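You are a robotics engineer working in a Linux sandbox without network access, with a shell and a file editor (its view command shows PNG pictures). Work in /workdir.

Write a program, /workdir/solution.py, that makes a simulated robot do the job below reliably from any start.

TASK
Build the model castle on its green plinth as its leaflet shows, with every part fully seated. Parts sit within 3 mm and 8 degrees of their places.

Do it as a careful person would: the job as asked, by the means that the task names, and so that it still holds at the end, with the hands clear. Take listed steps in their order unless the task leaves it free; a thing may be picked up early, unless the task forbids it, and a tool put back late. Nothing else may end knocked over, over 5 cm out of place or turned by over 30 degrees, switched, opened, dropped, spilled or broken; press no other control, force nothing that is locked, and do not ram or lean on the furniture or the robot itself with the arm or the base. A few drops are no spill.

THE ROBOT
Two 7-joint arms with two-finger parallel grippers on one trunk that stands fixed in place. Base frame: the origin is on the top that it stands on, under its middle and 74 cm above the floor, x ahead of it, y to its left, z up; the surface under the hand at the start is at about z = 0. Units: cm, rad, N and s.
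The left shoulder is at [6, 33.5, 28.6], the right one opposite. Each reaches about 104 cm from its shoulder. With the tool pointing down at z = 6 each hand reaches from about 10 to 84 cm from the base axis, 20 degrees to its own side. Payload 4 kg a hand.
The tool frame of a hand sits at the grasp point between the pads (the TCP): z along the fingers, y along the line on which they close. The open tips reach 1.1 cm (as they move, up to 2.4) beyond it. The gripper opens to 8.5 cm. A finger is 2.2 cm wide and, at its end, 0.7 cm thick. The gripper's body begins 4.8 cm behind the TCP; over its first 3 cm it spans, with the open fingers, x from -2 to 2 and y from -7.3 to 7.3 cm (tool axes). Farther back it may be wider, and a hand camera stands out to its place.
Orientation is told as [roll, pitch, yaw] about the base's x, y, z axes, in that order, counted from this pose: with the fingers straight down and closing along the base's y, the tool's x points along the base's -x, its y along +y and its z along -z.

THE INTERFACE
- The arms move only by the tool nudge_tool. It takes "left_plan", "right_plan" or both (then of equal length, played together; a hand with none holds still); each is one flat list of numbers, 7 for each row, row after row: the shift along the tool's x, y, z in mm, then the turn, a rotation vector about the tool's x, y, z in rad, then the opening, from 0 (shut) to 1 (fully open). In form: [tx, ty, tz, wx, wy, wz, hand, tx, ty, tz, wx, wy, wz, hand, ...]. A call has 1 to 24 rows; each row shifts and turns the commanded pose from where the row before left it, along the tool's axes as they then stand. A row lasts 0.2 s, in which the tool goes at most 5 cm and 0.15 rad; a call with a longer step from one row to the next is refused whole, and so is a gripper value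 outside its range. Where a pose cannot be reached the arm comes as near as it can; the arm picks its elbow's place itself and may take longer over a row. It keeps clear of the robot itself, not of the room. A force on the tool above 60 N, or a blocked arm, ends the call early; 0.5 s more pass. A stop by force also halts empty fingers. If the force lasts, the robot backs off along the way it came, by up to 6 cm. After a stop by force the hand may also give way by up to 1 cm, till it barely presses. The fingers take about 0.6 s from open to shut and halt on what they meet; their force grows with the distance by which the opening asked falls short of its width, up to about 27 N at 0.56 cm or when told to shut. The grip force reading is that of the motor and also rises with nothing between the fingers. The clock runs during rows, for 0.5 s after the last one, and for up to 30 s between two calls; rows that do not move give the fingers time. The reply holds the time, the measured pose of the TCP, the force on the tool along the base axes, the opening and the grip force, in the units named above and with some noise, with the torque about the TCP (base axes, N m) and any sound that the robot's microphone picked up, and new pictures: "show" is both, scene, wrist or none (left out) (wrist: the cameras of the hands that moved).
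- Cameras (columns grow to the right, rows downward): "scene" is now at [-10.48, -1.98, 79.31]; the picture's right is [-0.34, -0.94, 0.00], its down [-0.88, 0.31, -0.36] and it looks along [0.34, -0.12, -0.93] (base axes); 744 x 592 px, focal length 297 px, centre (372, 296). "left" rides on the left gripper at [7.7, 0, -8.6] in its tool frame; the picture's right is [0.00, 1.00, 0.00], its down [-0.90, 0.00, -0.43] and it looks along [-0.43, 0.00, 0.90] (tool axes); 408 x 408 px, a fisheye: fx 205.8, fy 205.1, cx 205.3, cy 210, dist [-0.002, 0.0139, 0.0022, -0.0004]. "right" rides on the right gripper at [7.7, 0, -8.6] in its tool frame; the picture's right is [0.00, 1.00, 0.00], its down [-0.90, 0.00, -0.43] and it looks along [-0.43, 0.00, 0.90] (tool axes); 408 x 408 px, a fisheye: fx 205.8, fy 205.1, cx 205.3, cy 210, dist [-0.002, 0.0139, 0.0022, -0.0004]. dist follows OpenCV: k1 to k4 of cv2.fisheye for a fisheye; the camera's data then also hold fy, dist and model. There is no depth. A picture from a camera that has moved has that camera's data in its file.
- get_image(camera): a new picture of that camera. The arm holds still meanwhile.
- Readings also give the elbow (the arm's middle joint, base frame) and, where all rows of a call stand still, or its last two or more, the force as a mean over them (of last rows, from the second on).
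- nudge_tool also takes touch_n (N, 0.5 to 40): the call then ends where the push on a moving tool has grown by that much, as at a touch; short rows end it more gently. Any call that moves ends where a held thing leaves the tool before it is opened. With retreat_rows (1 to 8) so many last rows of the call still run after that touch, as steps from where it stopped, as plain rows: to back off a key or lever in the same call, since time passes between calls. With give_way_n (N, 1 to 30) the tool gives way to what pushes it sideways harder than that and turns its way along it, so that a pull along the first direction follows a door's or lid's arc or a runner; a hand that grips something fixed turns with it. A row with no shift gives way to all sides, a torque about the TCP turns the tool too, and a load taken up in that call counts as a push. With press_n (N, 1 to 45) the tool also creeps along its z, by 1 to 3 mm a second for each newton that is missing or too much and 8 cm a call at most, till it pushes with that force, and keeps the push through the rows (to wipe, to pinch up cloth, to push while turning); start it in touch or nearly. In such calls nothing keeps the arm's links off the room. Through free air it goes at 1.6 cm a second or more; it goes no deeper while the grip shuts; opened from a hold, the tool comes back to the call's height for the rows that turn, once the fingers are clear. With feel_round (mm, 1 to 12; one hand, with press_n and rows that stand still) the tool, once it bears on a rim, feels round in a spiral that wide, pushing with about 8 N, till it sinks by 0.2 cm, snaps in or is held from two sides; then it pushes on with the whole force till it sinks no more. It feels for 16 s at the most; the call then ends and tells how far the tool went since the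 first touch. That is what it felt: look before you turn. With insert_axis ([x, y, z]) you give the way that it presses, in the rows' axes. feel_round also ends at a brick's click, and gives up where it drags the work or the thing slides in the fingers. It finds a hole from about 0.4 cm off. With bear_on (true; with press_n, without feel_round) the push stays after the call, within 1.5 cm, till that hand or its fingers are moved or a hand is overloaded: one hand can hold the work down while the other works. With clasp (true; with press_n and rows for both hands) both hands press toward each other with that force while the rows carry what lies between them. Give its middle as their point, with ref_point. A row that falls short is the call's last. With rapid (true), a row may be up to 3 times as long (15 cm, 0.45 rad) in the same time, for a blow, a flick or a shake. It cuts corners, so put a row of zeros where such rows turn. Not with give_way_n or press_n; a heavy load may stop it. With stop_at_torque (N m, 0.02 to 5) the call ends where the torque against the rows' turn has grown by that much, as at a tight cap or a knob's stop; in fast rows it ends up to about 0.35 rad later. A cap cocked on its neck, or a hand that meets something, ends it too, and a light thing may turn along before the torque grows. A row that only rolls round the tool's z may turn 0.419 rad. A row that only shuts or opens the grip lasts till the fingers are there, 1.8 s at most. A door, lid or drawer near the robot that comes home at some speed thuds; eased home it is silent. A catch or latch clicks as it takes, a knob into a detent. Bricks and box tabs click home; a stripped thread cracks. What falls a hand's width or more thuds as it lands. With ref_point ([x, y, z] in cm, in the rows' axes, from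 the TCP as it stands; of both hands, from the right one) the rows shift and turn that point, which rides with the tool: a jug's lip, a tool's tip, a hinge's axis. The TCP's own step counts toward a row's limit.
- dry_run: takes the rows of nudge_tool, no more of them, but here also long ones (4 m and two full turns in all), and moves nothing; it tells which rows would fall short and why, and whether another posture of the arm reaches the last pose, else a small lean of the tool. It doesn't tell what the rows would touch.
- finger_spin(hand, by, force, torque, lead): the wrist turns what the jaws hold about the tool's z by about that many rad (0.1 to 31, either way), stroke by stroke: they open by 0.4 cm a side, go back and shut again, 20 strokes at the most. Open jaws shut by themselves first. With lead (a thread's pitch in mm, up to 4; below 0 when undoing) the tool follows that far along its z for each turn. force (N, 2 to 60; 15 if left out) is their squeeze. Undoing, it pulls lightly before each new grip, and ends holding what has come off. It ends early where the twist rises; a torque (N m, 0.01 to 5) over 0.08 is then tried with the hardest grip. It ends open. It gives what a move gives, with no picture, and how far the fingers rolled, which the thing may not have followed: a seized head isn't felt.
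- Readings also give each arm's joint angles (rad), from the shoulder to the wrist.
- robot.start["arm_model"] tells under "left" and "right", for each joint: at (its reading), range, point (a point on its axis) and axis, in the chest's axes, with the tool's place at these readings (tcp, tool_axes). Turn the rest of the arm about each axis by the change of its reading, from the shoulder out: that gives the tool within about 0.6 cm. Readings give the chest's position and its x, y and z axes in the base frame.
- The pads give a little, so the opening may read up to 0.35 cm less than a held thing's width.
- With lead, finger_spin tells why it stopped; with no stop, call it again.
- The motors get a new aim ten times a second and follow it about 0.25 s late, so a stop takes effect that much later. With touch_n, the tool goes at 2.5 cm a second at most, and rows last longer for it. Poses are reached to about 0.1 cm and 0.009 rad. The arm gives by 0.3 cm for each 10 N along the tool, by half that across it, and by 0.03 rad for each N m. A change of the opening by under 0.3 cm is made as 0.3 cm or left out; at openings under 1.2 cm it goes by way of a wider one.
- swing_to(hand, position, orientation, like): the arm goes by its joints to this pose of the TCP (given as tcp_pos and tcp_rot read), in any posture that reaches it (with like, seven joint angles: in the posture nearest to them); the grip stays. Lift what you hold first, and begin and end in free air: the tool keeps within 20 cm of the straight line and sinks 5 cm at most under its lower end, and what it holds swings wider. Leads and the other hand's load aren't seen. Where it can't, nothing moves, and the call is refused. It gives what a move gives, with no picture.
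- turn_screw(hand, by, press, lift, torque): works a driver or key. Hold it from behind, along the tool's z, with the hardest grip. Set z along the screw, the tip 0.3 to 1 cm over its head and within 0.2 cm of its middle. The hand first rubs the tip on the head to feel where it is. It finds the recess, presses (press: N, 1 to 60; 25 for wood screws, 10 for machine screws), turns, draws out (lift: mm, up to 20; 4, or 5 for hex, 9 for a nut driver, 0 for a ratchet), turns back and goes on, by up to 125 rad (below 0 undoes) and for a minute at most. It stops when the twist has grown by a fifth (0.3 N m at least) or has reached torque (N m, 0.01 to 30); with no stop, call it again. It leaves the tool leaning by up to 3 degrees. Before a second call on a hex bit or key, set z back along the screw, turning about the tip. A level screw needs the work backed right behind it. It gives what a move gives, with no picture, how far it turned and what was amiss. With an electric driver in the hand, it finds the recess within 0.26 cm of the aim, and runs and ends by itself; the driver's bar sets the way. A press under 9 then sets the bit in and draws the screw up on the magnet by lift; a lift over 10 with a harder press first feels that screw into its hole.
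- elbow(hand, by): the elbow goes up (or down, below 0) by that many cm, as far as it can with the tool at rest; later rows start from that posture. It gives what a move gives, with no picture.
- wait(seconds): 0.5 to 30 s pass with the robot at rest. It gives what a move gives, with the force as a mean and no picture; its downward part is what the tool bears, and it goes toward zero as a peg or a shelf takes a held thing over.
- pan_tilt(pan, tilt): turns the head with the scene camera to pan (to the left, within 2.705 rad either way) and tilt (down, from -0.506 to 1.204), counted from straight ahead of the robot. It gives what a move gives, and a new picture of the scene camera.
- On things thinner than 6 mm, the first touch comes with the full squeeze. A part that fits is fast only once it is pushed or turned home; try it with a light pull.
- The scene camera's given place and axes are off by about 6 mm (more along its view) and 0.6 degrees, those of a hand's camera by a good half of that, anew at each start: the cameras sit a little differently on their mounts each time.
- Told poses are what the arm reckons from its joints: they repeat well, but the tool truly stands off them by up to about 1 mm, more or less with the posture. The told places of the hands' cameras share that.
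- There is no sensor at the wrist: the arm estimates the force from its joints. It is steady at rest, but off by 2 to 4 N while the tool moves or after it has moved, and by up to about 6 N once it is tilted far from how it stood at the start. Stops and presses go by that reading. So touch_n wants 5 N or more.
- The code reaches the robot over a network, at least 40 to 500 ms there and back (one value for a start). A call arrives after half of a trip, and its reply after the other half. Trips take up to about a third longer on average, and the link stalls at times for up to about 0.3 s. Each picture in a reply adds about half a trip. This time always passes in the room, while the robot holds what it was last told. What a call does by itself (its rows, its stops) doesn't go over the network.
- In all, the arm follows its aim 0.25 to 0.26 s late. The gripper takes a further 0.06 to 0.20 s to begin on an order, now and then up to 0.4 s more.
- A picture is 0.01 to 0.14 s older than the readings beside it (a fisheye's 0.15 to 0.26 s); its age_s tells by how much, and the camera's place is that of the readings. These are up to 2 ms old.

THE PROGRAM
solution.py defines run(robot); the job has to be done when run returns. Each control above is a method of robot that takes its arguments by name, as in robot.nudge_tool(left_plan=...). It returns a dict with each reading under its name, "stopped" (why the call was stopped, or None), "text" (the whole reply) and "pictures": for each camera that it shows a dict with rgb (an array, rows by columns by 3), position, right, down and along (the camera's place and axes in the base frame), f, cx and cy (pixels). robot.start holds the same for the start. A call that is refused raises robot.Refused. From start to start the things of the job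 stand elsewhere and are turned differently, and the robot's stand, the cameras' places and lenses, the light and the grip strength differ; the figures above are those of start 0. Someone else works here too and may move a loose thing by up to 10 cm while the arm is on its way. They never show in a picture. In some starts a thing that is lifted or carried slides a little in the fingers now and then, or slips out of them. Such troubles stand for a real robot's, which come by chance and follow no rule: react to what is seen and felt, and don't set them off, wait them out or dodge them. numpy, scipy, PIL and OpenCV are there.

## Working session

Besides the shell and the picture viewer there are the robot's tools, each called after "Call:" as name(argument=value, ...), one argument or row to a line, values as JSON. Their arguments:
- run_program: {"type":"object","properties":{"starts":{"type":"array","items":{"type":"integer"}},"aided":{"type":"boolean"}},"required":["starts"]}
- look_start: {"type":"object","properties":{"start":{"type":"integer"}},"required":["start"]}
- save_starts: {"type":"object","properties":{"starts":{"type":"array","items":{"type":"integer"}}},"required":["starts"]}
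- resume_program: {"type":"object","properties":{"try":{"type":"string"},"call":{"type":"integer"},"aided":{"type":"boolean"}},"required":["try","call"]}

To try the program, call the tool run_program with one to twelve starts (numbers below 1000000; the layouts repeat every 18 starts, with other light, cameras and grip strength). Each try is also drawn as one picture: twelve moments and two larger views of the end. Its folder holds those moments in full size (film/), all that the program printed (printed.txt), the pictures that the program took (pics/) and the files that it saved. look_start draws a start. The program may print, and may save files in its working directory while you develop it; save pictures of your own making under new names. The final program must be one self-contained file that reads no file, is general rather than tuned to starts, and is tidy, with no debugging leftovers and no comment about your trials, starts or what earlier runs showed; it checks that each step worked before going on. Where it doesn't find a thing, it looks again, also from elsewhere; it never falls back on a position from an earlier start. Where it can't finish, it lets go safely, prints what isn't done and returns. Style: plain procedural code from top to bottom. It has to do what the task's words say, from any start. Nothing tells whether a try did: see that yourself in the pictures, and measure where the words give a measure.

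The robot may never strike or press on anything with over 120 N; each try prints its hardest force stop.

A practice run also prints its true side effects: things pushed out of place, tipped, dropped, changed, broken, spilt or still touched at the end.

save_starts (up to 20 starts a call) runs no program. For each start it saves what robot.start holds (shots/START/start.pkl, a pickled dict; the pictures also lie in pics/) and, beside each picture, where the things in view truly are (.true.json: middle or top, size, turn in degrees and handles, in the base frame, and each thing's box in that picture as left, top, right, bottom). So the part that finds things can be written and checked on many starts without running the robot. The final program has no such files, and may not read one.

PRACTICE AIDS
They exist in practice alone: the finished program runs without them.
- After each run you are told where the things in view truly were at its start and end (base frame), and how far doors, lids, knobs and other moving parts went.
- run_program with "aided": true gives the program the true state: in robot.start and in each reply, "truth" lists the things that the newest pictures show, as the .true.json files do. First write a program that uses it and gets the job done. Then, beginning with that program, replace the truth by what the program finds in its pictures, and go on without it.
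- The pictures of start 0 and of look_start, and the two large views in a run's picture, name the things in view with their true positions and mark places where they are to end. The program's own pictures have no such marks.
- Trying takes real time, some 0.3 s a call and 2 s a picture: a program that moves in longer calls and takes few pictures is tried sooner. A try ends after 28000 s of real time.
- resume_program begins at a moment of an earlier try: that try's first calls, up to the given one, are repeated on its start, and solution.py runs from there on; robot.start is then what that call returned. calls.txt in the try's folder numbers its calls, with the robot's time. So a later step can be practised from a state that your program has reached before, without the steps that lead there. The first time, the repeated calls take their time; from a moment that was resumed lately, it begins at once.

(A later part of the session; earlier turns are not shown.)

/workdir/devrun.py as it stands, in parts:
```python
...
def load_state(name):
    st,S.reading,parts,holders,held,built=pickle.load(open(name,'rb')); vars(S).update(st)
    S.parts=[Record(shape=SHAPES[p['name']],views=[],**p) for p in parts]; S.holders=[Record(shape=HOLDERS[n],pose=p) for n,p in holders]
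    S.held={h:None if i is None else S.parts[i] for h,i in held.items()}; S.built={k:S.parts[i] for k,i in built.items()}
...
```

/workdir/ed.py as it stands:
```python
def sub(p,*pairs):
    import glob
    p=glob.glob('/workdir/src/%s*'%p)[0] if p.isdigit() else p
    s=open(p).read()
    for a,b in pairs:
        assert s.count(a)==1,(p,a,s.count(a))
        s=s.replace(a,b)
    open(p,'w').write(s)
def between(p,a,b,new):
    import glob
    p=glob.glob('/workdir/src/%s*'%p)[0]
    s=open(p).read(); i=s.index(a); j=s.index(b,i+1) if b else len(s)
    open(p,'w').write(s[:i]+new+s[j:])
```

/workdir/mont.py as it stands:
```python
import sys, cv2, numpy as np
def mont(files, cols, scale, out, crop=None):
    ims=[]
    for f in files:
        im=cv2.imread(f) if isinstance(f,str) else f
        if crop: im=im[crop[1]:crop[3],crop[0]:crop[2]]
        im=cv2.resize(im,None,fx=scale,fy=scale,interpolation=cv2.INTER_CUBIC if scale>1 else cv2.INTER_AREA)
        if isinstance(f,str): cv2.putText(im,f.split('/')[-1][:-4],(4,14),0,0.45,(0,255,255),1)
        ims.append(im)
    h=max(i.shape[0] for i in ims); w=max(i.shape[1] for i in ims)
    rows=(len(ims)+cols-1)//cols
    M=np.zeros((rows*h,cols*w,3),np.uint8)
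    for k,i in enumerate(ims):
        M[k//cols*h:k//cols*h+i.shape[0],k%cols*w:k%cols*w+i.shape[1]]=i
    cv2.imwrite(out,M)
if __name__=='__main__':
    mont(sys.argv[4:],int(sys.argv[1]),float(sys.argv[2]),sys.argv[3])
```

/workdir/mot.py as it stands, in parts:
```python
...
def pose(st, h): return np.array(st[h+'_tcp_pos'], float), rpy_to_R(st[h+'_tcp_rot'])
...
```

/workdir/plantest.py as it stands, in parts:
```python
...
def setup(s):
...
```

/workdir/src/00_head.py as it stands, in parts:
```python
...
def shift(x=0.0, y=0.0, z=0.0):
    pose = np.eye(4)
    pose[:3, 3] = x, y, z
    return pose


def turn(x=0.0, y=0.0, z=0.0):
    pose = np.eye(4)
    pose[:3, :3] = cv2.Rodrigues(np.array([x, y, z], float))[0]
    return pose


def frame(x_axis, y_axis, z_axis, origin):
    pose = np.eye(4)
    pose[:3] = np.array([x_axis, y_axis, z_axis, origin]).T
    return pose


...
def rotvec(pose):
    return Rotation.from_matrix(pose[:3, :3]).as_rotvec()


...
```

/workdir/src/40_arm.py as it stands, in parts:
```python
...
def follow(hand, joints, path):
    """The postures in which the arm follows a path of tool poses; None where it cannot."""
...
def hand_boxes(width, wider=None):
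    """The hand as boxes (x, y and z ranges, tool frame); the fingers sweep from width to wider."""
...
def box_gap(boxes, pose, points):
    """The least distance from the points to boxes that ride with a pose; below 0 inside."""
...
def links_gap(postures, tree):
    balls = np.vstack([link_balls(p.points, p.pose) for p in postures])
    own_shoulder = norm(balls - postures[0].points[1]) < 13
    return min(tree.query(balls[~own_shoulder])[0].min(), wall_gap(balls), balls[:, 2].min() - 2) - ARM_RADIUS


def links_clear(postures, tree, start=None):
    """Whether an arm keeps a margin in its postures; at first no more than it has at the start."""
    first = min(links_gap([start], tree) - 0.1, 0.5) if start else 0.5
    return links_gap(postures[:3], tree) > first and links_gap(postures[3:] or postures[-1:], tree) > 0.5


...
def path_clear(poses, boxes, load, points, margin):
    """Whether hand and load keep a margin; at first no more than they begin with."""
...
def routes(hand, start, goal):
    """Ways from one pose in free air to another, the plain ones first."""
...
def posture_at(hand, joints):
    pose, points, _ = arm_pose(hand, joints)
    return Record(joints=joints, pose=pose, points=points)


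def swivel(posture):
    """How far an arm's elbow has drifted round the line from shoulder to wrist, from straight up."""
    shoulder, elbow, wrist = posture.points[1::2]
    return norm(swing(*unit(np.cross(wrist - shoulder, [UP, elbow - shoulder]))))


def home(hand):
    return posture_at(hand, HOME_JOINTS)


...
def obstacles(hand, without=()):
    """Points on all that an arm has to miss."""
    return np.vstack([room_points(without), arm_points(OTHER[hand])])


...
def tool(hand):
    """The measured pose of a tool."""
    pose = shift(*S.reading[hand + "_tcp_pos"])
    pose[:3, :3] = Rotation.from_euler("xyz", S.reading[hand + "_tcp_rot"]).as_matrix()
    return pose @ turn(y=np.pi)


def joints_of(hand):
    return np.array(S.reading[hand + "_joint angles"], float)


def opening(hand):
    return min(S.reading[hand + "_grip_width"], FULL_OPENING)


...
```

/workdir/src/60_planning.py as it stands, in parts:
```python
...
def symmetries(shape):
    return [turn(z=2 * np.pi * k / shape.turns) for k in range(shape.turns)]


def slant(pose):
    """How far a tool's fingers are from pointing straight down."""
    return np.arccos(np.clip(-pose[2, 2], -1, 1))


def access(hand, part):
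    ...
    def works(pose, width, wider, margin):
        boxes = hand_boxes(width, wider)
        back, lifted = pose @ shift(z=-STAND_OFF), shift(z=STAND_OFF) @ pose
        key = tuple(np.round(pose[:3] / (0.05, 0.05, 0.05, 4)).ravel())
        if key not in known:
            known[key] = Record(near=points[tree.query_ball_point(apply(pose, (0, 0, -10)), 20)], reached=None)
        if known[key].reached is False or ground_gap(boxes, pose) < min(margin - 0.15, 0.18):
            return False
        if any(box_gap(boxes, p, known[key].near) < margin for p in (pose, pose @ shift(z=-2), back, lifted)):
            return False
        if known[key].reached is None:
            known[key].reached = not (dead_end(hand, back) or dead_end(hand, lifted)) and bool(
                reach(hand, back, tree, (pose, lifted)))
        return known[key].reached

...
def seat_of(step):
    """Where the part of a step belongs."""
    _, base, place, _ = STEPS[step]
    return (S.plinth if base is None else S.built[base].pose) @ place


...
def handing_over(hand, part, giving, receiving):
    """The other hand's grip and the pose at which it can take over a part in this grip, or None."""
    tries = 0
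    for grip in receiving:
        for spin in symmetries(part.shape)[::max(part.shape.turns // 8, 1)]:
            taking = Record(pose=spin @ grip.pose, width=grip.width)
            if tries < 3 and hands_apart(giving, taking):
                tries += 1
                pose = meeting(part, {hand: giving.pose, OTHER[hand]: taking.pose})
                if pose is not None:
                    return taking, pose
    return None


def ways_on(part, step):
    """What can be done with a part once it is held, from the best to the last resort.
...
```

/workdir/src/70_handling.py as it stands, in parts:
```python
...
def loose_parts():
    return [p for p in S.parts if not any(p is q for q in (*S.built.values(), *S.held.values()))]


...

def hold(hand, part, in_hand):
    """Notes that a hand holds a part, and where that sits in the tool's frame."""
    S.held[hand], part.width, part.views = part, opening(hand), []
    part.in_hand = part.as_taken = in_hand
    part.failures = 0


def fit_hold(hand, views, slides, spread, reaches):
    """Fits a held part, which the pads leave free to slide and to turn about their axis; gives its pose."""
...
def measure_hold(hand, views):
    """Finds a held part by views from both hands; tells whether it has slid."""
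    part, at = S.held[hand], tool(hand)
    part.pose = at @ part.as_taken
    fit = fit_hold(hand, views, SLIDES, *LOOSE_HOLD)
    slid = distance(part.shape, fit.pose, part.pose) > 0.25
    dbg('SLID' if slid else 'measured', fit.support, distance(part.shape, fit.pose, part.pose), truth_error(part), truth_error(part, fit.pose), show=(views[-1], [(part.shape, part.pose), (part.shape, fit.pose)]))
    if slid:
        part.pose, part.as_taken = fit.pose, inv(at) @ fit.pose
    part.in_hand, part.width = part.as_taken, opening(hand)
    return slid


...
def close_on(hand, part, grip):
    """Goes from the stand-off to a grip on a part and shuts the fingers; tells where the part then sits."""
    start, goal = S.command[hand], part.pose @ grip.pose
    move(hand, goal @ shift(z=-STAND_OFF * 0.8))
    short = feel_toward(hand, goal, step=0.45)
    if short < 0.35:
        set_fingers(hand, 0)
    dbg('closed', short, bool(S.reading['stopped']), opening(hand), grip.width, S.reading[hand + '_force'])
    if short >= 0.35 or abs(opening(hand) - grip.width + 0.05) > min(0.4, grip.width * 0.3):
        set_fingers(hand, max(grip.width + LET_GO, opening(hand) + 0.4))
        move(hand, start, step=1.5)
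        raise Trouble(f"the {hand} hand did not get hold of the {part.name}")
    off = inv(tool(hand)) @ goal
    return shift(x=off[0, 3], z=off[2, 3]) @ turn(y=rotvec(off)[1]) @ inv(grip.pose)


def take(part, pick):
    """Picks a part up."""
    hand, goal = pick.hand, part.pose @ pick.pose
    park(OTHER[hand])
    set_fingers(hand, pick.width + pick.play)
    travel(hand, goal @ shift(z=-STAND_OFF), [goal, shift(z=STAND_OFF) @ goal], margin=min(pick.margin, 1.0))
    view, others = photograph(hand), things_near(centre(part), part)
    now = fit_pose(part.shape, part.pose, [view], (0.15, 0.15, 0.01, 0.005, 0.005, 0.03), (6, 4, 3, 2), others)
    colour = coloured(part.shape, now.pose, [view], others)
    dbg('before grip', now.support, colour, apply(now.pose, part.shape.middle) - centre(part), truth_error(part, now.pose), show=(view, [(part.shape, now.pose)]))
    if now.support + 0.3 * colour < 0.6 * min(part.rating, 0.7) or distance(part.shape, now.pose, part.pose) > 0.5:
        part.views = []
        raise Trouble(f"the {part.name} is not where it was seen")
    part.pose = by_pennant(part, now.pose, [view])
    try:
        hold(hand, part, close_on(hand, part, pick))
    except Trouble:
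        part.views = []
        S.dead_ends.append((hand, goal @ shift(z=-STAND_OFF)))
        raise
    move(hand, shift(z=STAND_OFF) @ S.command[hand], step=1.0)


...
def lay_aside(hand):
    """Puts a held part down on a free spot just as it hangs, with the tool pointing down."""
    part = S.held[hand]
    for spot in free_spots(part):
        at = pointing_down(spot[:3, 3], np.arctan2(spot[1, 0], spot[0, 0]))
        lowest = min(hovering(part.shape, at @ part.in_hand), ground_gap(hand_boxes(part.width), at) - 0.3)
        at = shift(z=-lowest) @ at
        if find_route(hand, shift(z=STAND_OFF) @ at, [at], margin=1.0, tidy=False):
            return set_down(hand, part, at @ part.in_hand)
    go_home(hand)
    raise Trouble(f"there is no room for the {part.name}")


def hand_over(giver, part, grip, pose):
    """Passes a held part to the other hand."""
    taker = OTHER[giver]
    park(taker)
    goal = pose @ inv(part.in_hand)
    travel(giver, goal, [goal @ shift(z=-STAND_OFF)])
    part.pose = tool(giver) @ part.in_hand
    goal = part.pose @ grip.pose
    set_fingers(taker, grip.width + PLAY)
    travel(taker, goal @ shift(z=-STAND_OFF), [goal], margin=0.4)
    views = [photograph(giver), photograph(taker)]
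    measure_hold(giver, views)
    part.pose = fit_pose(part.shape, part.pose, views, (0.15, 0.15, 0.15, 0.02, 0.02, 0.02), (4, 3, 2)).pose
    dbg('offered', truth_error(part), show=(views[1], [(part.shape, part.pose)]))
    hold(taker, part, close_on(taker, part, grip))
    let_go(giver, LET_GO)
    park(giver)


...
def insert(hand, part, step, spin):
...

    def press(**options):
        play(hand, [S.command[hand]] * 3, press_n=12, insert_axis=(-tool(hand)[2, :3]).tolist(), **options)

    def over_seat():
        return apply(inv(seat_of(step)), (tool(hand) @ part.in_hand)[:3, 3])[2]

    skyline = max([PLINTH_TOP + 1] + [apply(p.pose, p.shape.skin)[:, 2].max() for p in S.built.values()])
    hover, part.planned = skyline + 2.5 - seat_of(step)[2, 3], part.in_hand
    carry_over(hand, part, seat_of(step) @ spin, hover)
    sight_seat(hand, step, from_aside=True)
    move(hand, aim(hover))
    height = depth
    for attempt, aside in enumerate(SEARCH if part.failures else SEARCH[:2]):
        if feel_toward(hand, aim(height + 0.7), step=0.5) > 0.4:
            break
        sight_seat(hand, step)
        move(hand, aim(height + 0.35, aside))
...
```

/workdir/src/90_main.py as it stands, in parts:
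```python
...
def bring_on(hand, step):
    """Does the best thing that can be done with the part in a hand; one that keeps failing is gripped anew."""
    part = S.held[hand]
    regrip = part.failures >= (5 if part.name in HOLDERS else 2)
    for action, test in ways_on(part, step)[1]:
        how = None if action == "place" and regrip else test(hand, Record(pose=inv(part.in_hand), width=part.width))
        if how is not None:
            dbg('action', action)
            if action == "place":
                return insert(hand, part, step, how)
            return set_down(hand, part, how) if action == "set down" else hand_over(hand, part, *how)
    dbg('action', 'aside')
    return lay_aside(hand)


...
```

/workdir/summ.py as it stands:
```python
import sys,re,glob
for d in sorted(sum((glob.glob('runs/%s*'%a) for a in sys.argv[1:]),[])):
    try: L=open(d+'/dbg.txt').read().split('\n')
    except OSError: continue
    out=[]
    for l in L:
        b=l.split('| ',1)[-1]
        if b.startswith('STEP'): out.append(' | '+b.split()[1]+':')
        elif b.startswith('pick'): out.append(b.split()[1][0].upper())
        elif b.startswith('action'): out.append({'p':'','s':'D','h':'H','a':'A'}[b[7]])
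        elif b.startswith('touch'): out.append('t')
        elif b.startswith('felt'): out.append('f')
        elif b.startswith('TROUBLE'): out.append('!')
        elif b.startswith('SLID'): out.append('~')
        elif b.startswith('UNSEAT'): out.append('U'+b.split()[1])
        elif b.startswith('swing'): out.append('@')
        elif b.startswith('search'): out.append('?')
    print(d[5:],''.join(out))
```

```bash
cd /workdir && python3 - <<'E'
from ed import *
sub('60',("min(margin - 0.15, 0.18)","min(margin - 0.2, 0.18)"))
E
python3 plantest.py 3; grep -n "keep" runs/020_start38/dbg.txt | head -12 | cut -c1-170; grep -n -A8 "STEP 3" runs/020_start38/dbg.txt | cut -c1-150; cat solution.py
```

```text
3 short wall r hand over w5.1 sl0.3/1.3 c0.5 m0.60 1s; long wall r hand over w4.6 sl0.0/1.6 c1.2 m0.15 1s; keep r hand over w4.0 sl0.3/1.3 c0.2 m0.60 1s; gatehouse top l hand over w6.2 sl0.3/1.3 c0.3 m0.60 1s
4:  10  138 | recheck keep 0.71 0.71 0.51 [-0.03 -0.11 -0.08] T[0.03 0.07 0.08] yaw+0 tilt 90/90
47:  86  331 | STEP 3 keep
48:  94  357 | recheck keep 0.71 0.75 0.55 [-0.09 -0.06 -0.10] T[0.03 0.07 0.08] yaw+0 tilt 90/90
49:  94  357 | inspected keep 3 0.71 0.51 [-0.02 -0.03 -0.08] T[0.00 0.04 0.00] yaw+0 tilt 90/90
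55: 116  424 | recheck keep 0.71 0.49 0.33 [-0.026 -0.048 -0.046] T[-0.70 0.08 0.00] yaw-0 tilt 90/90
47:  86  331 | STEP 3 keep
48-  94  357 | recheck keep 0.71 0.75 0.55 [-0.09 -0.06 -0.10] T[0.03 0.07 0.08] yaw+0 tilt 90/90
49-  94  357 | inspected keep 3 0.71 0.51 [-0.02 -0.03 -0.08] T[0.00 0.04 0.00] yaw+0 tilt 90/90
50-  94  360 | pick left hand over 4.00 0.21 0.60 1.31 0.26
51-  97  369 | swing left [-2.00 -0.21 -2.35 1.83 -0.17 1.16 0.25]
52- 100  378 | before grip 0.55 0.82 [-0.051 0.017 0.002] T[-0.05 0.06 0.00] yaw+0 tilt 90/90 <ov14>
53- 103  383 | closed 0.07 False 4.00 4.00 (-1.10 1.90 0.00)
54- 104  386 | action aside
55- 116  424 | recheck keep 0.71 0.49 0.33 [-0.026 -0.048 -0.046] T[-0.70 0.08 0.00] yaw-0 tilt 90/90
import sys; sys.path.insert(0,'/workdir')
from devrun import run
```

```bash
cd /workdir && cat > t7.py <<'E'
from plantest import *
np.set_printoptions(precision=2,suppress=True,linewidth=200)
setup(2)
for step in range(3):
    part=[p for p in loose_parts() if p.name==STEPS[step][0]][0]; part.pose=seat_of(step); S.built[step]=part
part=[p for p in S.parts if p.name=='keep'][0]
works,ways=ways_on(part,3)
n=0
for g in part.shape.grips:
    if 1.2<slant(g.pose)<1.9 and g.cost<.25:
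        out=[]
        for sp in symmetries(part.shape):
            for h in HANDS:
                t=time.time(); out.append(''.join('-+'[f(h,Record(pose=sp@g.pose@shift(.03,0,.02),width=4.0)) is not None] for a,f in ways[3:]))
        print(round(slant(g.pose),2),g.pose[:3,3],out,round(time.time()-t,1)); n+=1
        if n>7: break
E
python3 t7.py | head -40
```

```text
1.57 [-1.06  0.    3.66] ['++', '++', '++', '++', '++', '++', '++', '++'] 0.2
1.57 [1.06 0.   3.66] ['++', '++', '++', '++', '++', '++', '++', '++'] 0.1
1.57 [-1.06  0.    4.36] ['++', '++', '++', '++', '++', '++', '++', '++'] 0.2
1.57 [1.06 0.   4.36] ['++', '++', '++', '++', '++', '++', '++', '++'] 0.1
1.31 [-1.37  0.    4.75] ['++', '++', '++', '++', '++', '++', '++', '++'] 0.3
1.31 [1.37 0.   4.75] ['--', '--', '--', '--', '--', '--', '--', '--'] 0.3
1.31 [-1.37  0.    4.03] ['++', '++', '++', '++', '++', '++', '++', '++'] 0.1
1.31 [1.37 0.   4.03] ['-+', '-+', '-+', '-+', '-+', '-+', '-+', '-+'] 0.3
```

```bash
cd /workdir && python3 - <<'E'
from ed import *
sub('60',("tries < 3","tries < 8"))
E
python3 t7.py | tail -4
```

```text
1.31 [-1.37  0.    4.75] ['++', '++', '++', '++', '++', '++', '++', '++'] 0.3
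1.31 [1.37 0.   4.75] ['--', '--', '--', '--', '--', '--', '--', '--'] 0.3
1.31 [-1.37  0.    4.03] ['++', '++', '++', '++', '++', '++', '++', '++'] 0.1
1.31 [1.37 0.   4.03] ['-+', '-+', '-+', '-+', '-+', '-+', '-+', '-+'] 0.3
```

```bash
cd /workdir && python3 - <<'E'
from ed import *
sub('70',('''def hold(hand, part, in_hand):
    """Notes that a hand holds a part, and where that sits in the tool's frame."""
    S.held[hand], part.width, part.views = part, opening(hand), []
    part.in_hand = part.as_taken = in_hand
    part.failures = 0


''',''),
("""        part.pose, part.as_taken = fit.pose, inv(at) @ fit.pose
    part.in_hand, part.width = part.as_taken, opening(hand)
""","""        part.pose, part.as_taken = fit.pose, inv(at) @ fit.pose
        part.grip = Record(pose=inv(part.as_taken), width=opening(hand))
    part.in_hand = part.as_taken
"""),
('''shuts the fingers; tells where the part then sits."""''','''shuts the fingers."""'''),
("""    return shift(x=off[0, 3], z=off[2, 3]) @ turn(y=rotvec(off)[1]) @ inv(grip.pose)
""","""    part.in_hand = part.as_taken = shift(x=off[0, 3], z=off[2, 3]) @ turn(y=rotvec(off)[1]) @ inv(grip.pose)
    S.held[hand], part.grip, part.views, part.failures = part, grip, [], 0
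"""),
("hold(hand, part, close_on(hand, part, pick))","close_on(hand, part, pick)"),
("hold(taker, part, close_on(taker, part, grip))","close_on(taker, part, grip)"),
("hand_boxes(part.width), at)","hand_boxes(opening(hand)), at)"),
("""    hover, part.planned = skyline + 2.5 - seat_of(step)[2, 3], part.in_hand
""","""    hover, part.planned = skyline + 2.5 - seat_of(step)[2, 3], part.in_hand
"""))
sub('90',("test(hand, Record(pose=inv(part.in_hand), width=part.width))","test(hand, part.grip)"))
E
grep -n "part.width\|\.hold(\| hold(" src/*.py
```

```text
(no output)
```

Call:
run_program(
  starts=[38,39,41,43,45,46],
  aided=true,
)

```text
start 38: the program ran to its end; ended at 1756 s after 738 calls; force stops 0; side effects: castle flag is still touched; picture: runs/021_start38/film.png
truly, at the start (base frame, cm): long castle wall middle [45.8, -7.1, 3.2], turned -83.0 degrees; short castle wall middle [16.3, -36.2, 2.8], turned 22.0 degrees; short castle wall middle [18.5, -10.5, 3.2], turned -12.0 degrees; castle gate middle [41.0, 23.0, 4.2], turned -90.0 degrees; portcullis middle [32.5, -18.5, 4.6], turned -90.0 degrees; gatehouse top middle [43.4, 41.2, 2.1], turned 135.0 degrees; grey tower foot middle [16.7, -3.3, 2.8], turned 52.0 degrees; white turret middle [18.7, 27.3, 3.1], turned -131.0 degrees; blue turret roof middle [22.1, 36.5, 3.0], turned 89.0 degrees; grey tower foot middle [46.2, 21.3, 3.1], turned 12.0 degrees; white turret middle [35.4, 27.2, 3.1], turned -56.0 degrees; blue turret roof middle [35.7, 40.8, 2.7], turned -87.0 degrees; castle keep middle [12.8, -19.2, 2.0], turned 51.0 degrees; keep battlement middle [29.5, -37.2, 2.1], turned 94.0 degrees; red flag middle [41.5, -33.6, 3.5], turned -90.0 degrees; castle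 leaflet middle [62.0, 1.4, 13.3], turned -93.0 degrees
truly, at the end (base frame, cm): long castle wall middle [35.7, 1.6, 3.9], turned 90.0 degrees; short castle wall middle [32.2, -6.4, 3.9], turned 1.0 degrees; short castle wall middle [32.1, 9.5, 3.9], turned -180.0 degrees; castle gate middle [27.0, 1.6, 4.9], turned 90.0 degrees; portcullis middle [26.9, 1.6, 5.3], turned 90.0 degrees; gatehouse top middle [26.9, 1.6, 8.4], turned -90.0 degrees; grey tower foot middle [27.0, -6.4, 4.4], turned -26.0 degrees; white turret middle [27.0, 9.6, 8.0], turned 137.0 degrees; blue turret roof middle [27.0, 9.7, 11.5], turned -3.0 degrees; grey tower foot middle [27.0, 9.6, 4.4], turned -18.0 degrees; white turret middle [27.0, -6.4, 8.0], turned -145.0 degrees; blue turret roof middle [27.0, -6.4, 11.5], turned -176.0 degrees; castle keep middle [31.8, 1.6, 5.7], turned 90.0 degrees; keep battlement middle [31.8, 1.6, 10.4], turned 0.0 degrees; red flag middle [31.6, 0.6, 18.5], turned -97.0 degrees; castle plinth middle [30.6, 1.6, 2.0], turned -90.0 degrees
tower foot: the tower foot has slipped out of the left hand
tower foot: the tower foot has slid in the left hand
tower foot: the tower foot does not go in
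tower foot: the tower foot has slid in the left hand
tower foot: the tower foot has slid in the left hand
tower foot: the tower foot has slipped out of the left hand
battlement: the battlement does not go in
battlement: the battlement does not go in
battlement: the left hand did not get hold of the battlement
battlement: the battlement does not go in
battlement: the battlement does not go in
flag: the left hand did not get there: no way
flag: the left hand did not get there: no way
flag: the left hand did not get there: no way
flag: the left hand did not get there: no way
flag: the left hand did not get there: no way
flag: the left hand did not get there: no way
flag: the left hand did not get there: no way
flag: the left hand did not get there: no way
flag: the left hand did not get there: no way
flag: the left hand did not get there: no way
flag: the left hand did not get there: no way
flag: the left hand did not get there: no way
flag: the left hand did not get there: no way
flag: the left hand did not get there: no way
flag: the left hand did not get there: no way
flag: the left hand did not get there: no way
flag: the left hand did not get there: no way
flag: the left hand did not get there: no way
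flag: the left hand did not get there: no way
flag: the left hand did not get there: no way
flag: the left hand did not get there: no way
flag: the left hand did not get there: no way
flag: the left hand did not get there: no way
Not done: flag
built 14 calls 738 real 2062

start 39: the program ran to its end; ended at 1444 s after 639 calls; force stops 0; side effects: castle flag is still touched; picture: runs/021_start39/film.png
truly, at the start (base frame, cm): long castle wall middle [51.4, -15.2, 0.6], turned -90.0 degrees; short castle wall middle [16.5, -4.2, 2.3], turned 103.0 degrees; short castle wall middle [33.9, -39.7, 0.6], turned -6.0 degrees; castle gate middle [41.0, 23.0, 4.2], turned -90.0 degrees; portcullis middle [32.5, -18.5, 4.6], turned -90.0 degrees; gatehouse top middle [50.6, 39.5, 1.3], turned 105.0 degrees; grey tower foot middle [40.8, 40.7, 2.8], turned -124.0 degrees; white turret middle [15.9, 29.0, 2.7], turned 23.0 degrees; blue turret roof middle [20.8, 39.1, 3.0], turned -54.0 degrees; grey tower foot middle [45.3, 10.3, 3.1], turned -105.0 degrees; white turret middle [18.4, 10.3, 3.1], turned -17.0 degrees; blue turret roof middle [31.5, 35.3, 3.0], turned -90.0 degrees; castle keep middle [23.4, -43.2, 2.0], turned 7.0 degrees; keep battlement middle [49.6, -31.2, 2.1], turned -157.0 degrees; red flag middle [41.5, -33.5, 3.5], turned -90.0 degrees; castle leaflet middle [63.4, 1.2, 13.3], turned -89.0 degrees
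truly, at the end (base frame, cm): long castle wall middle [35.6, 1.4, 3.9], turned 90.0 degrees; short castle wall middle [32.1, 9.5, 3.9], turned 0.0 degrees; short castle wall middle [32.2, -6.5, 3.9], turned 0.0 degrees; castle gate middle [26.9, 1.5, 4.9], turned 90.0 degrees; portcullis middle [26.9, 1.5, 5.3], turned 90.0 degrees; gatehouse top middle [27.0, 1.5, 8.4], turned -90.0 degrees; grey tower foot middle [27.0, -6.5, 4.4], turned 27.0 degrees; white turret middle [27.0, -6.5, 8.0], turned -25.0 degrees; blue turret roof middle [27.0, -6.5, 11.5], turned -128.0 degrees; grey tower foot middle [26.9, 9.5, 4.4], turned -131.0 degrees; white turret middle [26.9, 9.5, 8.0], turned -110.0 degrees; blue turret roof middle [26.9, 9.5, 11.5], turned -179.0 degrees; castle keep middle [31.7, 1.5, 5.7], turned -90.0 degrees; keep battlement middle [31.7, 1.4, 10.4], turned -90.0 degrees; red flag middle [31.7, 0.4, 18.2], turned -92.0 degrees; castle plinth middle [30.5, 1.5, 2.0], turned -90.0 degrees
long wall: the long wall does not go in
turret: the right hand did not get hold of the turret
turret: the right hand did not get there: out of reach
turret: the right hand did not get hold of the turret
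battlement: the battlement has slipped out of the right hand
flag: the flag has slid in the right hand
flag: the flag does not go in
flag: the left hand did not get there: no way
flag: the left hand did not get there: no way
flag: the left hand did not get there: no way
flag: the left hand did not get there: no way
flag: the left hand did not get there: no way
flag: the left hand did not get there: no way
flag: the left hand did not get there: no way
flag: the left hand did not get there: no way
flag: the left hand did not get there: no way
flag: the left hand did not get there: no way
flag: the left hand did not get there: no way
flag: the left hand did not get there: no way
flag: the left hand did not get there: no way
flag: the left hand did not get there: no way
flag: the left hand did not get there: no way
flag: the left hand did not get there: no way
flag: the left hand did not get there: no way
flag: the left hand did not get there: no way
flag: the left hand did not get there: no way
flag: the left hand did not get there: no way
flag: the left hand did not get there: no way
Not done: flag
built 14 calls 639 real 1678

start 41: the program ran to its end; ended at 1539 s after 663 calls; force stops 0; side effects: none; picture: runs/021_start41/film.png
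truly, at the start (base frame, cm): long castle wall middle [47.9, -17.8, 3.2], turned 88.0 degrees; short castle wall middle [18.6, -11.9, 3.2], turned 152.0 degrees; short castle wall middle [17.3, -41.5, 2.3], turned -78.0 degrees; castle gate middle [41.0, 18.0, 4.2], turned -90.0 degrees; portcullis middle [32.5, -23.5, 4.6], turned -90.0 degrees; gatehouse top middle [36.1, 28.4, 2.5], turned 75.0 degrees; grey tower foot middle [15.4, 8.6, 2.6], turned 155.0 degrees; white turret middle [19.4, 21.1, 3.1], turned 150.0 degrees; blue turret roof middle [16.3, 30.9, 2.6], turned -136.0 degrees; grey tower foot middle [33.3, 12.6, 3.1], turned -41.0 degrees; white turret middle [48.4, 28.1, 3.1], turned -6.0 degrees; blue turret roof middle [34.9, 21.1, 3.0], turned -169.0 degrees; castle keep middle [21.4, -32.0, 5.0], turned 61.0 degrees; keep battlement middle [36.8, -42.7, 2.0], turned 71.0 degrees; red flag middle [41.5, -38.5, 3.5], turned -90.0 degrees; castle leaflet middle [63.2, -10.1, 13.3], turned -93.0 degrees
truly, at the end (base frame, cm): long castle wall middle [35.6, -3.4, 3.9], turned -90.0 degrees; short castle wall middle [32.1, 4.5, 3.9], turned 0.0 degrees; short castle wall middle [32.0, -11.5, 3.9], turned -180.0 degrees; castle gate middle [26.9, -3.4, 4.9], turned 90.0 degrees; portcullis middle [27.0, -3.4, 5.3], turned 90.0 degrees; gatehouse top middle [27.0, -3.5, 8.4], turned -90.0 degrees; grey tower foot middle [26.9, -11.4, 4.4], turned 66.0 degrees; white turret middle [26.9, -11.4, 8.0], turned 55.0 degrees; blue turret roof middle [27.0, -11.4, 11.5], turned 131.0 degrees; grey tower foot middle [26.9, 4.5, 4.4], turned 152.0 degrees; white turret middle [26.9, 4.5, 8.0], turned -97.0 degrees; blue turret roof middle [26.9,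 4.5, 11.5], turned 100.0 degrees; castle keep middle [31.7, -3.5, 5.7], turned 0.0 degrees; keep battlement middle [31.7, -3.5, 10.4], turned 0.0 degrees; red flag middle [33.3, 18.3, 1.1], turned 63.0 degrees
flag: the left hand did not get there: no way
flag: the flag does not go in
flag: the left hand did not get there: no way
flag: the left hand did not get there: no way
flag: the flag does not go in
flag: the left hand did not get there: no way
flag: the flag does not go in
flag: the flag does not go in
flag: the flag has slid in the right hand
flag: no flag can be reached
flag: no flag can be reached
flag: no flag can be reached
flag: no flag can be reached
flag: no flag can be reached
flag: no flag can be reached
flag: no flag can be reached
flag: no flag can be reached
flag: no flag can be reached
flag: no flag can be reached
flag: no flag can be reached
Not done: flag
built 14 calls 663 real 1724

start 43: the program ran to its end; ended at 1269 s after 589 calls; force stops 0; side effects: none; picture: runs/021_start43/film.png
truly, at the start (base frame, cm): long castle wall middle [36.5, -10.0, 3.2], turned -90.0 degrees; short castle wall middle [15.7, -10.1, 3.2], turned -121.0 degrees; short castle wall middle [19.2, -30.1, 0.6], turned 4.0 degrees; castle gate middle [36.0, 33.0, 4.2], turned -90.0 degrees; portcullis middle [27.5, -8.5, 4.6], turned -90.0 degrees; gatehouse top middle [17.2, 50.5, 2.3], turned 116.0 degrees; grey tower foot middle [10.7, 15.0, 2.6], turned -87.0 degrees; white turret middle [4.4, 6.3, 2.2], turned -135.0 degrees; blue turret roof middle [42.6, 38.6, 3.0], turned -101.0 degrees; grey tower foot middle [27.1, 27.3, 3.1], turned 81.0 degrees; white turret middle [31.8, 47.6, 3.1], turned -48.0 degrees; blue turret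 roof middle [23.5, 50.6, 2.8], turned 85.0 degrees; castle keep middle [40.2, -32.4, 2.0], turned 176.0 degrees; keep battlement middle [45.5, -19.5, 2.0], turned -152.0 degrees; red flag middle [36.5, -23.5, 3.5], turned -90.0 degrees; castle leaflet middle [57.2, 7.9, 13.3], turned -87.0 degrees
truly, at the end (base frame, cm): long castle wall middle [30.6, 11.5, 3.9], turned 90.0 degrees; short castle wall middle [27.1, 19.5, 3.9], turned -180.0 degrees; short castle wall middle [27.0, 3.5, 3.9], turned 0.0 degrees; castle gate middle [21.9, 11.5, 4.9], turned 90.0 degrees; portcullis middle [22.0, 11.4, 5.3], turned 90.0 degrees; gatehouse top middle [21.9, 11.5, 8.4], turned 90.0 degrees; grey tower foot middle [21.8, 3.5, 4.4], turned 177.0 degrees; white turret middle [21.8, 3.6, 8.0], turned 83.0 degrees; blue turret roof middle [21.9, 3.6, 11.5], turned 169.0 degrees; grey tower foot middle [21.9, 19.5, 4.4], turned -66.0 degrees; white turret middle [21.9, 19.5, 8.0], turned 116.0 degrees; blue turret roof middle [21.9, 19.6, 11.5], turned 64.0 degrees; castle keep middle [26.7, 11.5, 5.7], turned 180.0 degrees; keep battlement middle [26.6, 11.5, 10.4], turned 180.0 degrees
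short wall: the short wall has slid in the right hand
short wall: the short wall has slipped out of the left hand
turret: the right hand did not get there: stopped in row 21 (right hand): the arm was blocked (upper arm on something outside); the commanded pose is now the measured one
turret: the right hand did not get there: stopped in row 11 (right hand): the arm was blocked (upper arm on something outside); the commanded pose is now the measured one
turret: the left hand did not get there: no way
The castle is built.
built 15 calls 589 real 1442

start 45: the program ran to its end; ended at 1308 s after 605 calls; force stops 0; side effects: castle flag is still touched; picture: runs/021_start45/film.png
truly, at the start (base frame, cm): long castle wall middle [42.2, 6.9, 3.2], turned 79.0 degrees; short castle wall middle [13.3, -1.2, 3.2], turned -13.0 degrees; short castle wall middle [18.9, -34.6, 0.6], turned -165.0 degrees; castle gate middle [36.0, 28.0, 4.2], turned -90.0 degrees; portcullis middle [27.5, -13.5, 4.6], turned -90.0 degrees; gatehouse top middle [32.9, 43.9, 2.5], turned -15.0 degrees; grey tower foot middle [22.8, 43.5, 3.1], turned -2.0 degrees; white turret middle [17.1, 35.0, 3.1], turned -166.0 degrees; blue turret roof middle [43.4, 33.1, 3.0], turned 133.0 degrees; grey tower foot middle [40.5, 19.3, 3.1], turned 173.0 degrees; white turret middle [13.2, 6.7, 3.1], turned 141.0 degrees; blue turret roof middle [13.1, 43.7, 2.8], turned 154.0 degrees; castle keep middle [14.6, -22.2, 5.0], turned -19.0 degrees; keep battlement middle [45.2, -19.6, 2.0], turned 64.0 degrees; red flag middle [36.5, -28.6, 3.5], turned -90.0 degrees; castle leaflet middle [57.0, 6.4, 13.3], turned -92.0 degrees
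truly, at the end (base frame, cm): long castle wall middle [30.6, 6.4, 3.9], turned -90.0 degrees; short castle wall middle [27.1, 14.5, 3.9], turned 180.0 degrees; short castle wall middle [27.0, -1.5, 3.9], turned 180.0 degrees; castle gate middle [21.8, 6.5, 4.9], turned 90.0 degrees; portcullis middle [21.8, 6.5, 5.3], turned 89.0 degrees; gatehouse top middle [21.8, 6.5, 8.4], turned 90.0 degrees; grey tower foot middle [21.9, -1.5, 4.4], turned -167.0 degrees; white turret middle [21.9, -1.4, 8.0], turned 104.0 degrees; blue turret roof middle [21.9, 14.6, 11.5], turned 44.0 degrees; grey tower foot middle [21.9, 14.5, 4.4], turned 55.0 degrees; white turret middle [21.9, 14.5, 8.0], turned 54.0 degrees; blue turret roof middle [21.9, -1.4, 11.5], turned 80.0 degrees; castle keep middle [26.6, 6.5, 5.7], turned -90.0 degrees; keep battlement middle [26.6, 6.5, 10.4], turned 0.0 degrees; red flag middle [26.6, 5.5, 18.4], turned -91.0 degrees; castle plinth middle [25.5, 6.5, 2.0], turned -90.0 degrees
flag: the left hand did not get there: no way
flag: the left hand did not get there: no way
flag: the left hand did not get there: no way
flag: the left hand did not get there: no way
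flag: the left hand did not get there: no way
flag: the left hand did not get there: no way
flag: the left hand did not get there: no way
flag: the left hand did not get there: no way
flag: the left hand did not get there: no way
flag: the left hand did not get there: no way
flag: the left hand did not get there: no way
flag: the left hand did not get there: no way
flag: the left hand did not get there: no way
flag: the left hand did not get there: no way
flag: the left hand did not get there: no way
flag: the left hand did not get there: no way
flag: the left hand did not get there: no way
flag: the left hand did not get there: no way
flag: the left hand did not get there: no way
flag: the left hand did not get there: no way
flag: the left hand did not get there: no way
flag: the left hand did not get there: no way
flag: the left hand did not get there: no way
Not done: flag
built 14 calls 605 real 1449

start 46: the program ran to its end; ended at 1730 s after 803 calls; force stops 0; side effects: none; picture: runs/021_start46/film.png
truly, at the start (base frame, cm): long castle wall middle [45.0, -17.4, 3.2], turned -84.0 degrees; short castle wall middle [27.4, -36.5, 3.2], turned 157.0 degrees; short castle wall middle [18.6, -12.8, 3.2], turned 123.0 degrees; castle gate middle [41.0, 13.0, 4.2], turned -90.0 degrees; portcullis middle [32.5, -28.5, 4.6], turned -90.0 degrees; gatehouse top middle [51.8, 13.4, 1.3], turned -90.0 degrees; grey tower foot middle [16.0, 29.6, 2.6], turned -65.0 degrees; white turret middle [50.3, 24.5, 2.8], turned 56.0 degrees; blue turret roof middle [20.5, 22.1, 3.0], turned -4.0 degrees; grey tower foot middle [34.2, 7.2, 3.1], turned -172.0 degrees; white turret middle [18.4, 12.3, 3.1], turned -2.0 degrees; blue turret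 roof middle [16.9, -0.5, 2.8], turned 27.0 degrees; castle keep middle [12.4, -40.2, 2.0], turned -150.0 degrees; keep battlement middle [35.9, -36.2, 2.3], turned 151.0 degrees; red flag middle [41.5, -43.5, 3.5], turned -90.0 degrees; castle leaflet middle [62.9, -12.8, 13.3], turned -92.0 degrees
truly, at the end (base frame, cm): long castle wall middle [35.6, -8.5, 3.9], turned -90.0 degrees; short castle wall middle [32.1, -16.5, 3.9], turned 180.0 degrees; short castle wall middle [32.0, -0.4, 3.9], turned 0.0 degrees; castle gate middle [26.9, -8.4, 4.9], turned 90.0 degrees; portcullis middle [27.0, -8.4, 5.3], turned 90.0 degrees; gatehouse top middle [26.9, -8.5, 8.4], turned 90.0 degrees; grey tower foot middle [26.9, -16.4, 4.4], turned -104.0 degrees; white turret middle [26.9, -16.5, 8.0], turned -33.0 degrees; blue turret roof middle [26.9, -0.4, 11.5], turned -95.0 degrees; grey tower foot middle [26.9, -0.5, 4.4], turned 31.0 degrees; white turret middle [26.9, -0.4, 8.0], turned -100.0 degrees; blue turret roof middle [26.9, -16.5, 11.5], turned -65.0 degrees; castle keep middle [31.7, -8.5, 5.7], turned -90.0 degrees; keep battlement middle [31.7, -8.5, 10.4], turned 90.0 degrees; red flag middle [42.0, -33.4, 1.1], turned -22.0 degrees
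keep: the left hand did not get there: no way
keep: the left hand did not get there: no way
flag: the flag has slipped out of the right hand
flag: no flag can be reached
flag: no flag can be reached
flag: no flag can be reached
flag: no flag can be reached
flag: no flag can be reached
flag: no flag can be reached
flag: no flag can be reached
flag: no flag can be reached
flag: no flag can be reached
flag: no flag can be reached
flag: no flag can be reached
flag: no flag can be reached
flag: no flag can be reached
flag: no flag can be reached
flag: no flag can be reached
flag: no flag can be reached
flag: no flag can be reached
flag: no flag can be reached
flag: no flag can be reached
flag: no flag can be reached
flag: no flag can be reached
Not done: flag
built 14 calls 803 real 1786
```

```bash
cd /workdir && python3 summ.py 021 | cut -c1-260; for s in 38 45 41; do echo == $s; grep -A16 "STEP 14" runs/021_start$s/dbg.txt | cut -c1-170; done
```

```text
021_start38  | 0:L@t | 1:Lt | 2:Rt | 3:L@DRt | 4:Lt | 5:Rtt | 6:Lt | 7:L!?Lt | 8:L~!!~!~!t!@?Lt | 9:R@t | 10:Lt | 11:Rt | 12:Lt | 13:R~t!t!AL!?Rt!t!DRt | 14:R~!!!!!!!!!!!!!!!!!!!!!!!!!!!
021_start39  | 0:Lt | 1:R@Ht | 2:RHt!t | 3:RHt | 4:Lt | 5:Rt | 6:LH~DLt | 7:Lt | 8:Lt | 9:Rt | 10:R!R!R!Rt | 11:Rt | 12:Rt | 13:R!?Rt | 14:R~!~t!!!!!!!!!!!!!!!!!!!!!!!!!!
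021_start41  | 0:Lt | 1:RDLt | 2:Rt | 3:Lt | 4:Lt | 5:Rt | 6:Lt | 7:Lt | 8:@Rt | 9:Lt | 10:@Rt | 11:Lt | 12:RDRt | 13:Rt | 14:R~!t!!!t!!t!~t!~!A?!!!!!!!!!!!
021_start43 @ | 0:R~!t | 1:L!?LHt | 2:Rt | 3:RHt | 4:Lt | 5:L~t | 6:L~t | 7:Rt | 8:Rt | 9:R@H!H!H~DL@!Lt | 10:Rt | 11:@Lt | 12:Lt | 13:R@t | 14:Rt@
021_start45 @ | 0:Lt | 1:LHt | 2:Lt | 3:Lt | 4:Lt | 5:Rt | 6:Lt | 7:Rt | 8:Lt | 9:Rt | 10:R@t | 11:Lt | 12:LDLt | 13:Rt | 14:R~!!!!!!!!!!!!!!!!!!!!!!!!!!!
021_start46  | 0:Lt | 1:Rt | 2:Rt | 3:LH!H!H@@t | 4:Lt | 5:Rt | 6:LHDLt | 7:Lt | 8:R@t | 9:Rt | 10:@Lt | 11:Rt | 12:Lt | 13:Rt | 14:R!?!!!!!!!!!!!!!!!!!!!!!
== 38
 690 1864 | STEP 14 flag
 696 1876 | elbow right [0.30 0.55 1.09 2.05 -0.90 1.22 -1.83]
 699 1881 | recheck flag 0.75 0.91 0.49 [0.08 -0.03 -0.10] T[-0.06 0.05 0.17] yaw-1 tilt 2/3
 699 1883 | inspected flag 3 0.85 0.44 [0.03 -0.03 -0.07] T[-0.03 0.02 0.09] yaw-1 tilt 2/3
 699 1883 | pick right place 0.50 0.23 0.60 0.00 0.04
 702 1890 | before grip 0.44 1.33 [0.026 0.003 -0.000] T[-0.00 0.03 0.09] yaw-2 tilt 2/3 <ov97>
 705 1895 | closed 0.07 False 0.48 0.50 (0.60 1.50 1.70)
 706 1898 | action place
 706 1898 | elbow right [-0.61 0.58 -0.82 2.07 0.56 0.74 1.02]
 709 1904 | hold flag 0.29 0.32 4.25 [-0.032 -0.022 -0.003] T[0.14 -0.01 0.08] yaw+9 tilt 0/2 <ov98>
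 709 1904 | plinth 0.65 [0.00 -0.09 0.00] -1.23
 709 1904 | base 0.40 [-0.008 -0.010 0.003]
 711 1915 | SLID 0.39 0.61 T[0.17 -0.08 0.07] yaw+9 tilt 0/2 T[0.14 0.19 0.13] yaw+9 tilt 7/2 <ov99>
 712 1920 | TROUBLE the left hand did not get there: no way
 712 1920 | action place
 713 1925 | TROUBLE the left hand did not get there: no way
 713 1925 | action place
== 45
 557 1285 | STEP 14 flag
 557 1285 | elbow right [0.70 0.55 -0.59 1.71 0.35 1.00 1.73]
 563 1296 | elbow right [0.37 0.34 0.96 2.25 -0.81 0.99 -1.97]
 566 1300 | recheck flag 0.75 0.91 0.50 [0.041 -0.043 -0.024] T[-0.02 0.09 0.14] yaw-2 tilt 4/2
 566 1302 | inspected flag 3 0.87 0.45 [-0.015 -0.030 -0.023] T[-0.04 0.06 0.11] yaw-0 tilt 3/2
 566 1302 | pick right place 0.50 0.23 0.60 0.00 0.05
 569 1308 | before grip 0.45 1.31 [0.040 0.011 -0.000] T[0.00 0.07 0.11] yaw-2 tilt 3/2 <ov62>
 572 1312 | closed 0.04 False 0.48 0.50 (-0.30 -0.40 0.80)
 573 1314 | action place
 575 1318 | hold flag 0.37 0.39 0.26 [-0.056 -0.016 0.002] T[-0.04 -0.02 0.13] yaw+1 tilt 1/1 <ov63>
 575 1318 | plinth 0.66 [0.029 0.019 0.001] -1.44
 575 1318 | base 0.43 [-0.07 -0.06 0.00]
 575 1318 | elbow left [0.86 -0.31 0.41 1.21 0.33 1.75 -0.30]
 578 1330 | SLID 0.46 0.35 T[0.01 -0.05 0.15] yaw+1 tilt 0/1 T[0.04 0.14 0.21] yaw+1 tilt 3/1 <ov64>
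 579 1335 | TROUBLE the left hand did not get there: no way
 579 1335 | action place
 580 1339 | TROUBLE the left hand did not get there: no way
== 41
 427 1122 | STEP 14 flag
 427 1122 | elbow right [0.22 0.54 -0.92 1.89 0.52 0.97 1.77]
 434 1138 | elbow right [0.15 0.60 1.07 1.98 -0.89 1.28 -1.74]
 437 1143 | recheck flag 0.73 0.90 0.48 [0.02 0.00 -0.09] T[-0.12 -0.05 0.11] yaw-2 tilt 2/2
 437 1147 | inspected flag 3 0.84 0.42 [0.049 -0.002 -0.047] T[-0.07 -0.06 0.06] yaw-1 tilt 1/2
 437 1147 | pick right place 0.50 0.23 0.60 0.00 0.01
 440 1157 | before grip 0.44 1.30 [-0.008 0.018 -0.000] T[-0.08 -0.04 0.06] yaw-2 tilt 1/2 <ov60>
 443 1162 | closed 0.05 False 0.47 0.50 (-1.50 -0.30 0.40)
 444 1165 | action place
 444 1165 | elbow right [-0.63 0.52 -0.65 2.08 0.47 0.69 1.24]
 447 1173 | hold flag 0.55 0.55 0.06 [-0.020 0.032 0.003] T[0.05 -0.08 0.07] yaw-0 tilt 0/2 <ov61>
 447 1173 | plinth 0.62 [0.003 -0.008 -0.001] 1.17
 447 1173 | base 0.44 [0.014 -0.027 0.004]
 447 1173 | elbow left [0.97 -0.33 0.43 1.21 0.39 1.77 -0.36]
 448 1175 | elbow left [0.62 -0.28 0.30 1.21 0.23 1.73 -0.22]
 449 1177 | elbow left [0.62 -0.28 0.30 1.21 0.23 1.73 -0.22]
 450 1180 | elbow left [0.62 -0.28 0.30 1.21 0.23 1.73 -0.22]
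```

```bash
cd /workdir && cat > t7.py <<'E'
from rv import *
np.set_printoptions(precision=2,suppress=True,linewidth=200)
D.dbg=lambda *a,**k:None
for f in sys.argv[1:]:
    load_state('runs/'+f); hand='left'
    print(f,joints_of('left'),tool('left')[:3,3],tool('left')[:3,2],'right',joints_of('right'),tool('right')[:3,3])
    points=obstacles(hand); tree=cKDTree(points); now=posture_at(hand,joints_of(hand)); now.pose=S.command[hand]; boxes=hand_boxes(opening(hand))
    print('links',links_gap([now],tree),'box',box_gap(boxes,now.pose,points),'swivel',swivel(now))
    for name,goal in (('park',posture_at(hand,PARKED_JOINTS).pose),('home',home(hand).pose)):
        out=[]
        for path in routes(hand,now.pose,goal):
            P=follow(hand,now.joints,path)
            out.append('-' if not P else 'L%.1f'%links_gap(P,tree) if not links_clear(P,tree,now) else 'P' if not path_clear([now.pose,*path],boxes,None,points,1.5) else 'ok%.1f'%swivel(P[-1]))
        print(name,goal[:3,3],' '.join(out))
E
ls runs/021_start45/state* runs/021_start38/state7* runs/021_start39/state6* | tr '\n' ' ' | sed 's/runs.021_//g' | cut -c1-900; python3 t7.py 021_start45/state579.pkl 021_start38/state712.pkl
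```

```text
start38/state712.pkl start38/state713.pkl start38/state714.pkl start38/state715.pkl start38/state716.pkl start38/state717.pkl start38/state718.pkl start38/state719.pkl start38/state720.pkl start38/state721.pkl start38/state722.pkl start38/state723.pkl start38/state724.pkl start38/state725.pkl start38/state726.pkl start38/state727.pkl start38/state728.pkl start38/state729.pkl start38/state730.pkl start38/state731.pkl start38/state732.pkl start38/state733.pkl start38/state734.pkl start38/state735.pkl start38/state736.pkl start38/state737.pkl start38/state738.pkl start39/state610.pkl start39/state615.pkl start39/state616.pkl start39/state617.pkl start39/state618.pkl start39/state619.pkl start39/state620.pkl start39/state621.pkl start39/state622.pkl start39/state623.pkl start39/state624.pkl start39/state625.pkl start39/state626.pkl start39/state627.pkl start39/state628.pkl start39/state629.p
021_start45/state579.pkl [-0.06  0.87  0.04  1.75 -0.76  1.77  2.57] [33.49 14.41 22.05] [-0.65 -0.73 -0.2 ] right [ 0.74  0.48 -0.51  1.65  0.26  1.08  0.24] [26.61  6.58 20.47]
links 2.379022861768605 box 3.9541319821405376 swivel 0.012984359860518116
park [35.79 32.86 60.37] P - - P - - L-0.4 - - - - - P - - P - - - - -
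home [35.72 14.62 26.16] P - - P - - P - - - - - P - - P - - - - -
021_start38/state712.pkl [-0.14  0.96 -0.25  1.55 -0.76  1.67  2.3 ] [38.7   9.48 22.01] [-0.65 -0.73 -0.2 ] right [ 0.62  0.43 -0.43  1.71  0.2   1.05  0.47] [31.77  1.5  20.48]
links 2.4574341632236436 box 4.136952472284818 swivel 0.22333632406917073
park [35.78 32.87 60.34] P - - P - - P - - L-1.7 - - P - - P - - P - -
home [35.71 14.64 26.15] P - - P - - P - - P - - P - - P - - P - -
```

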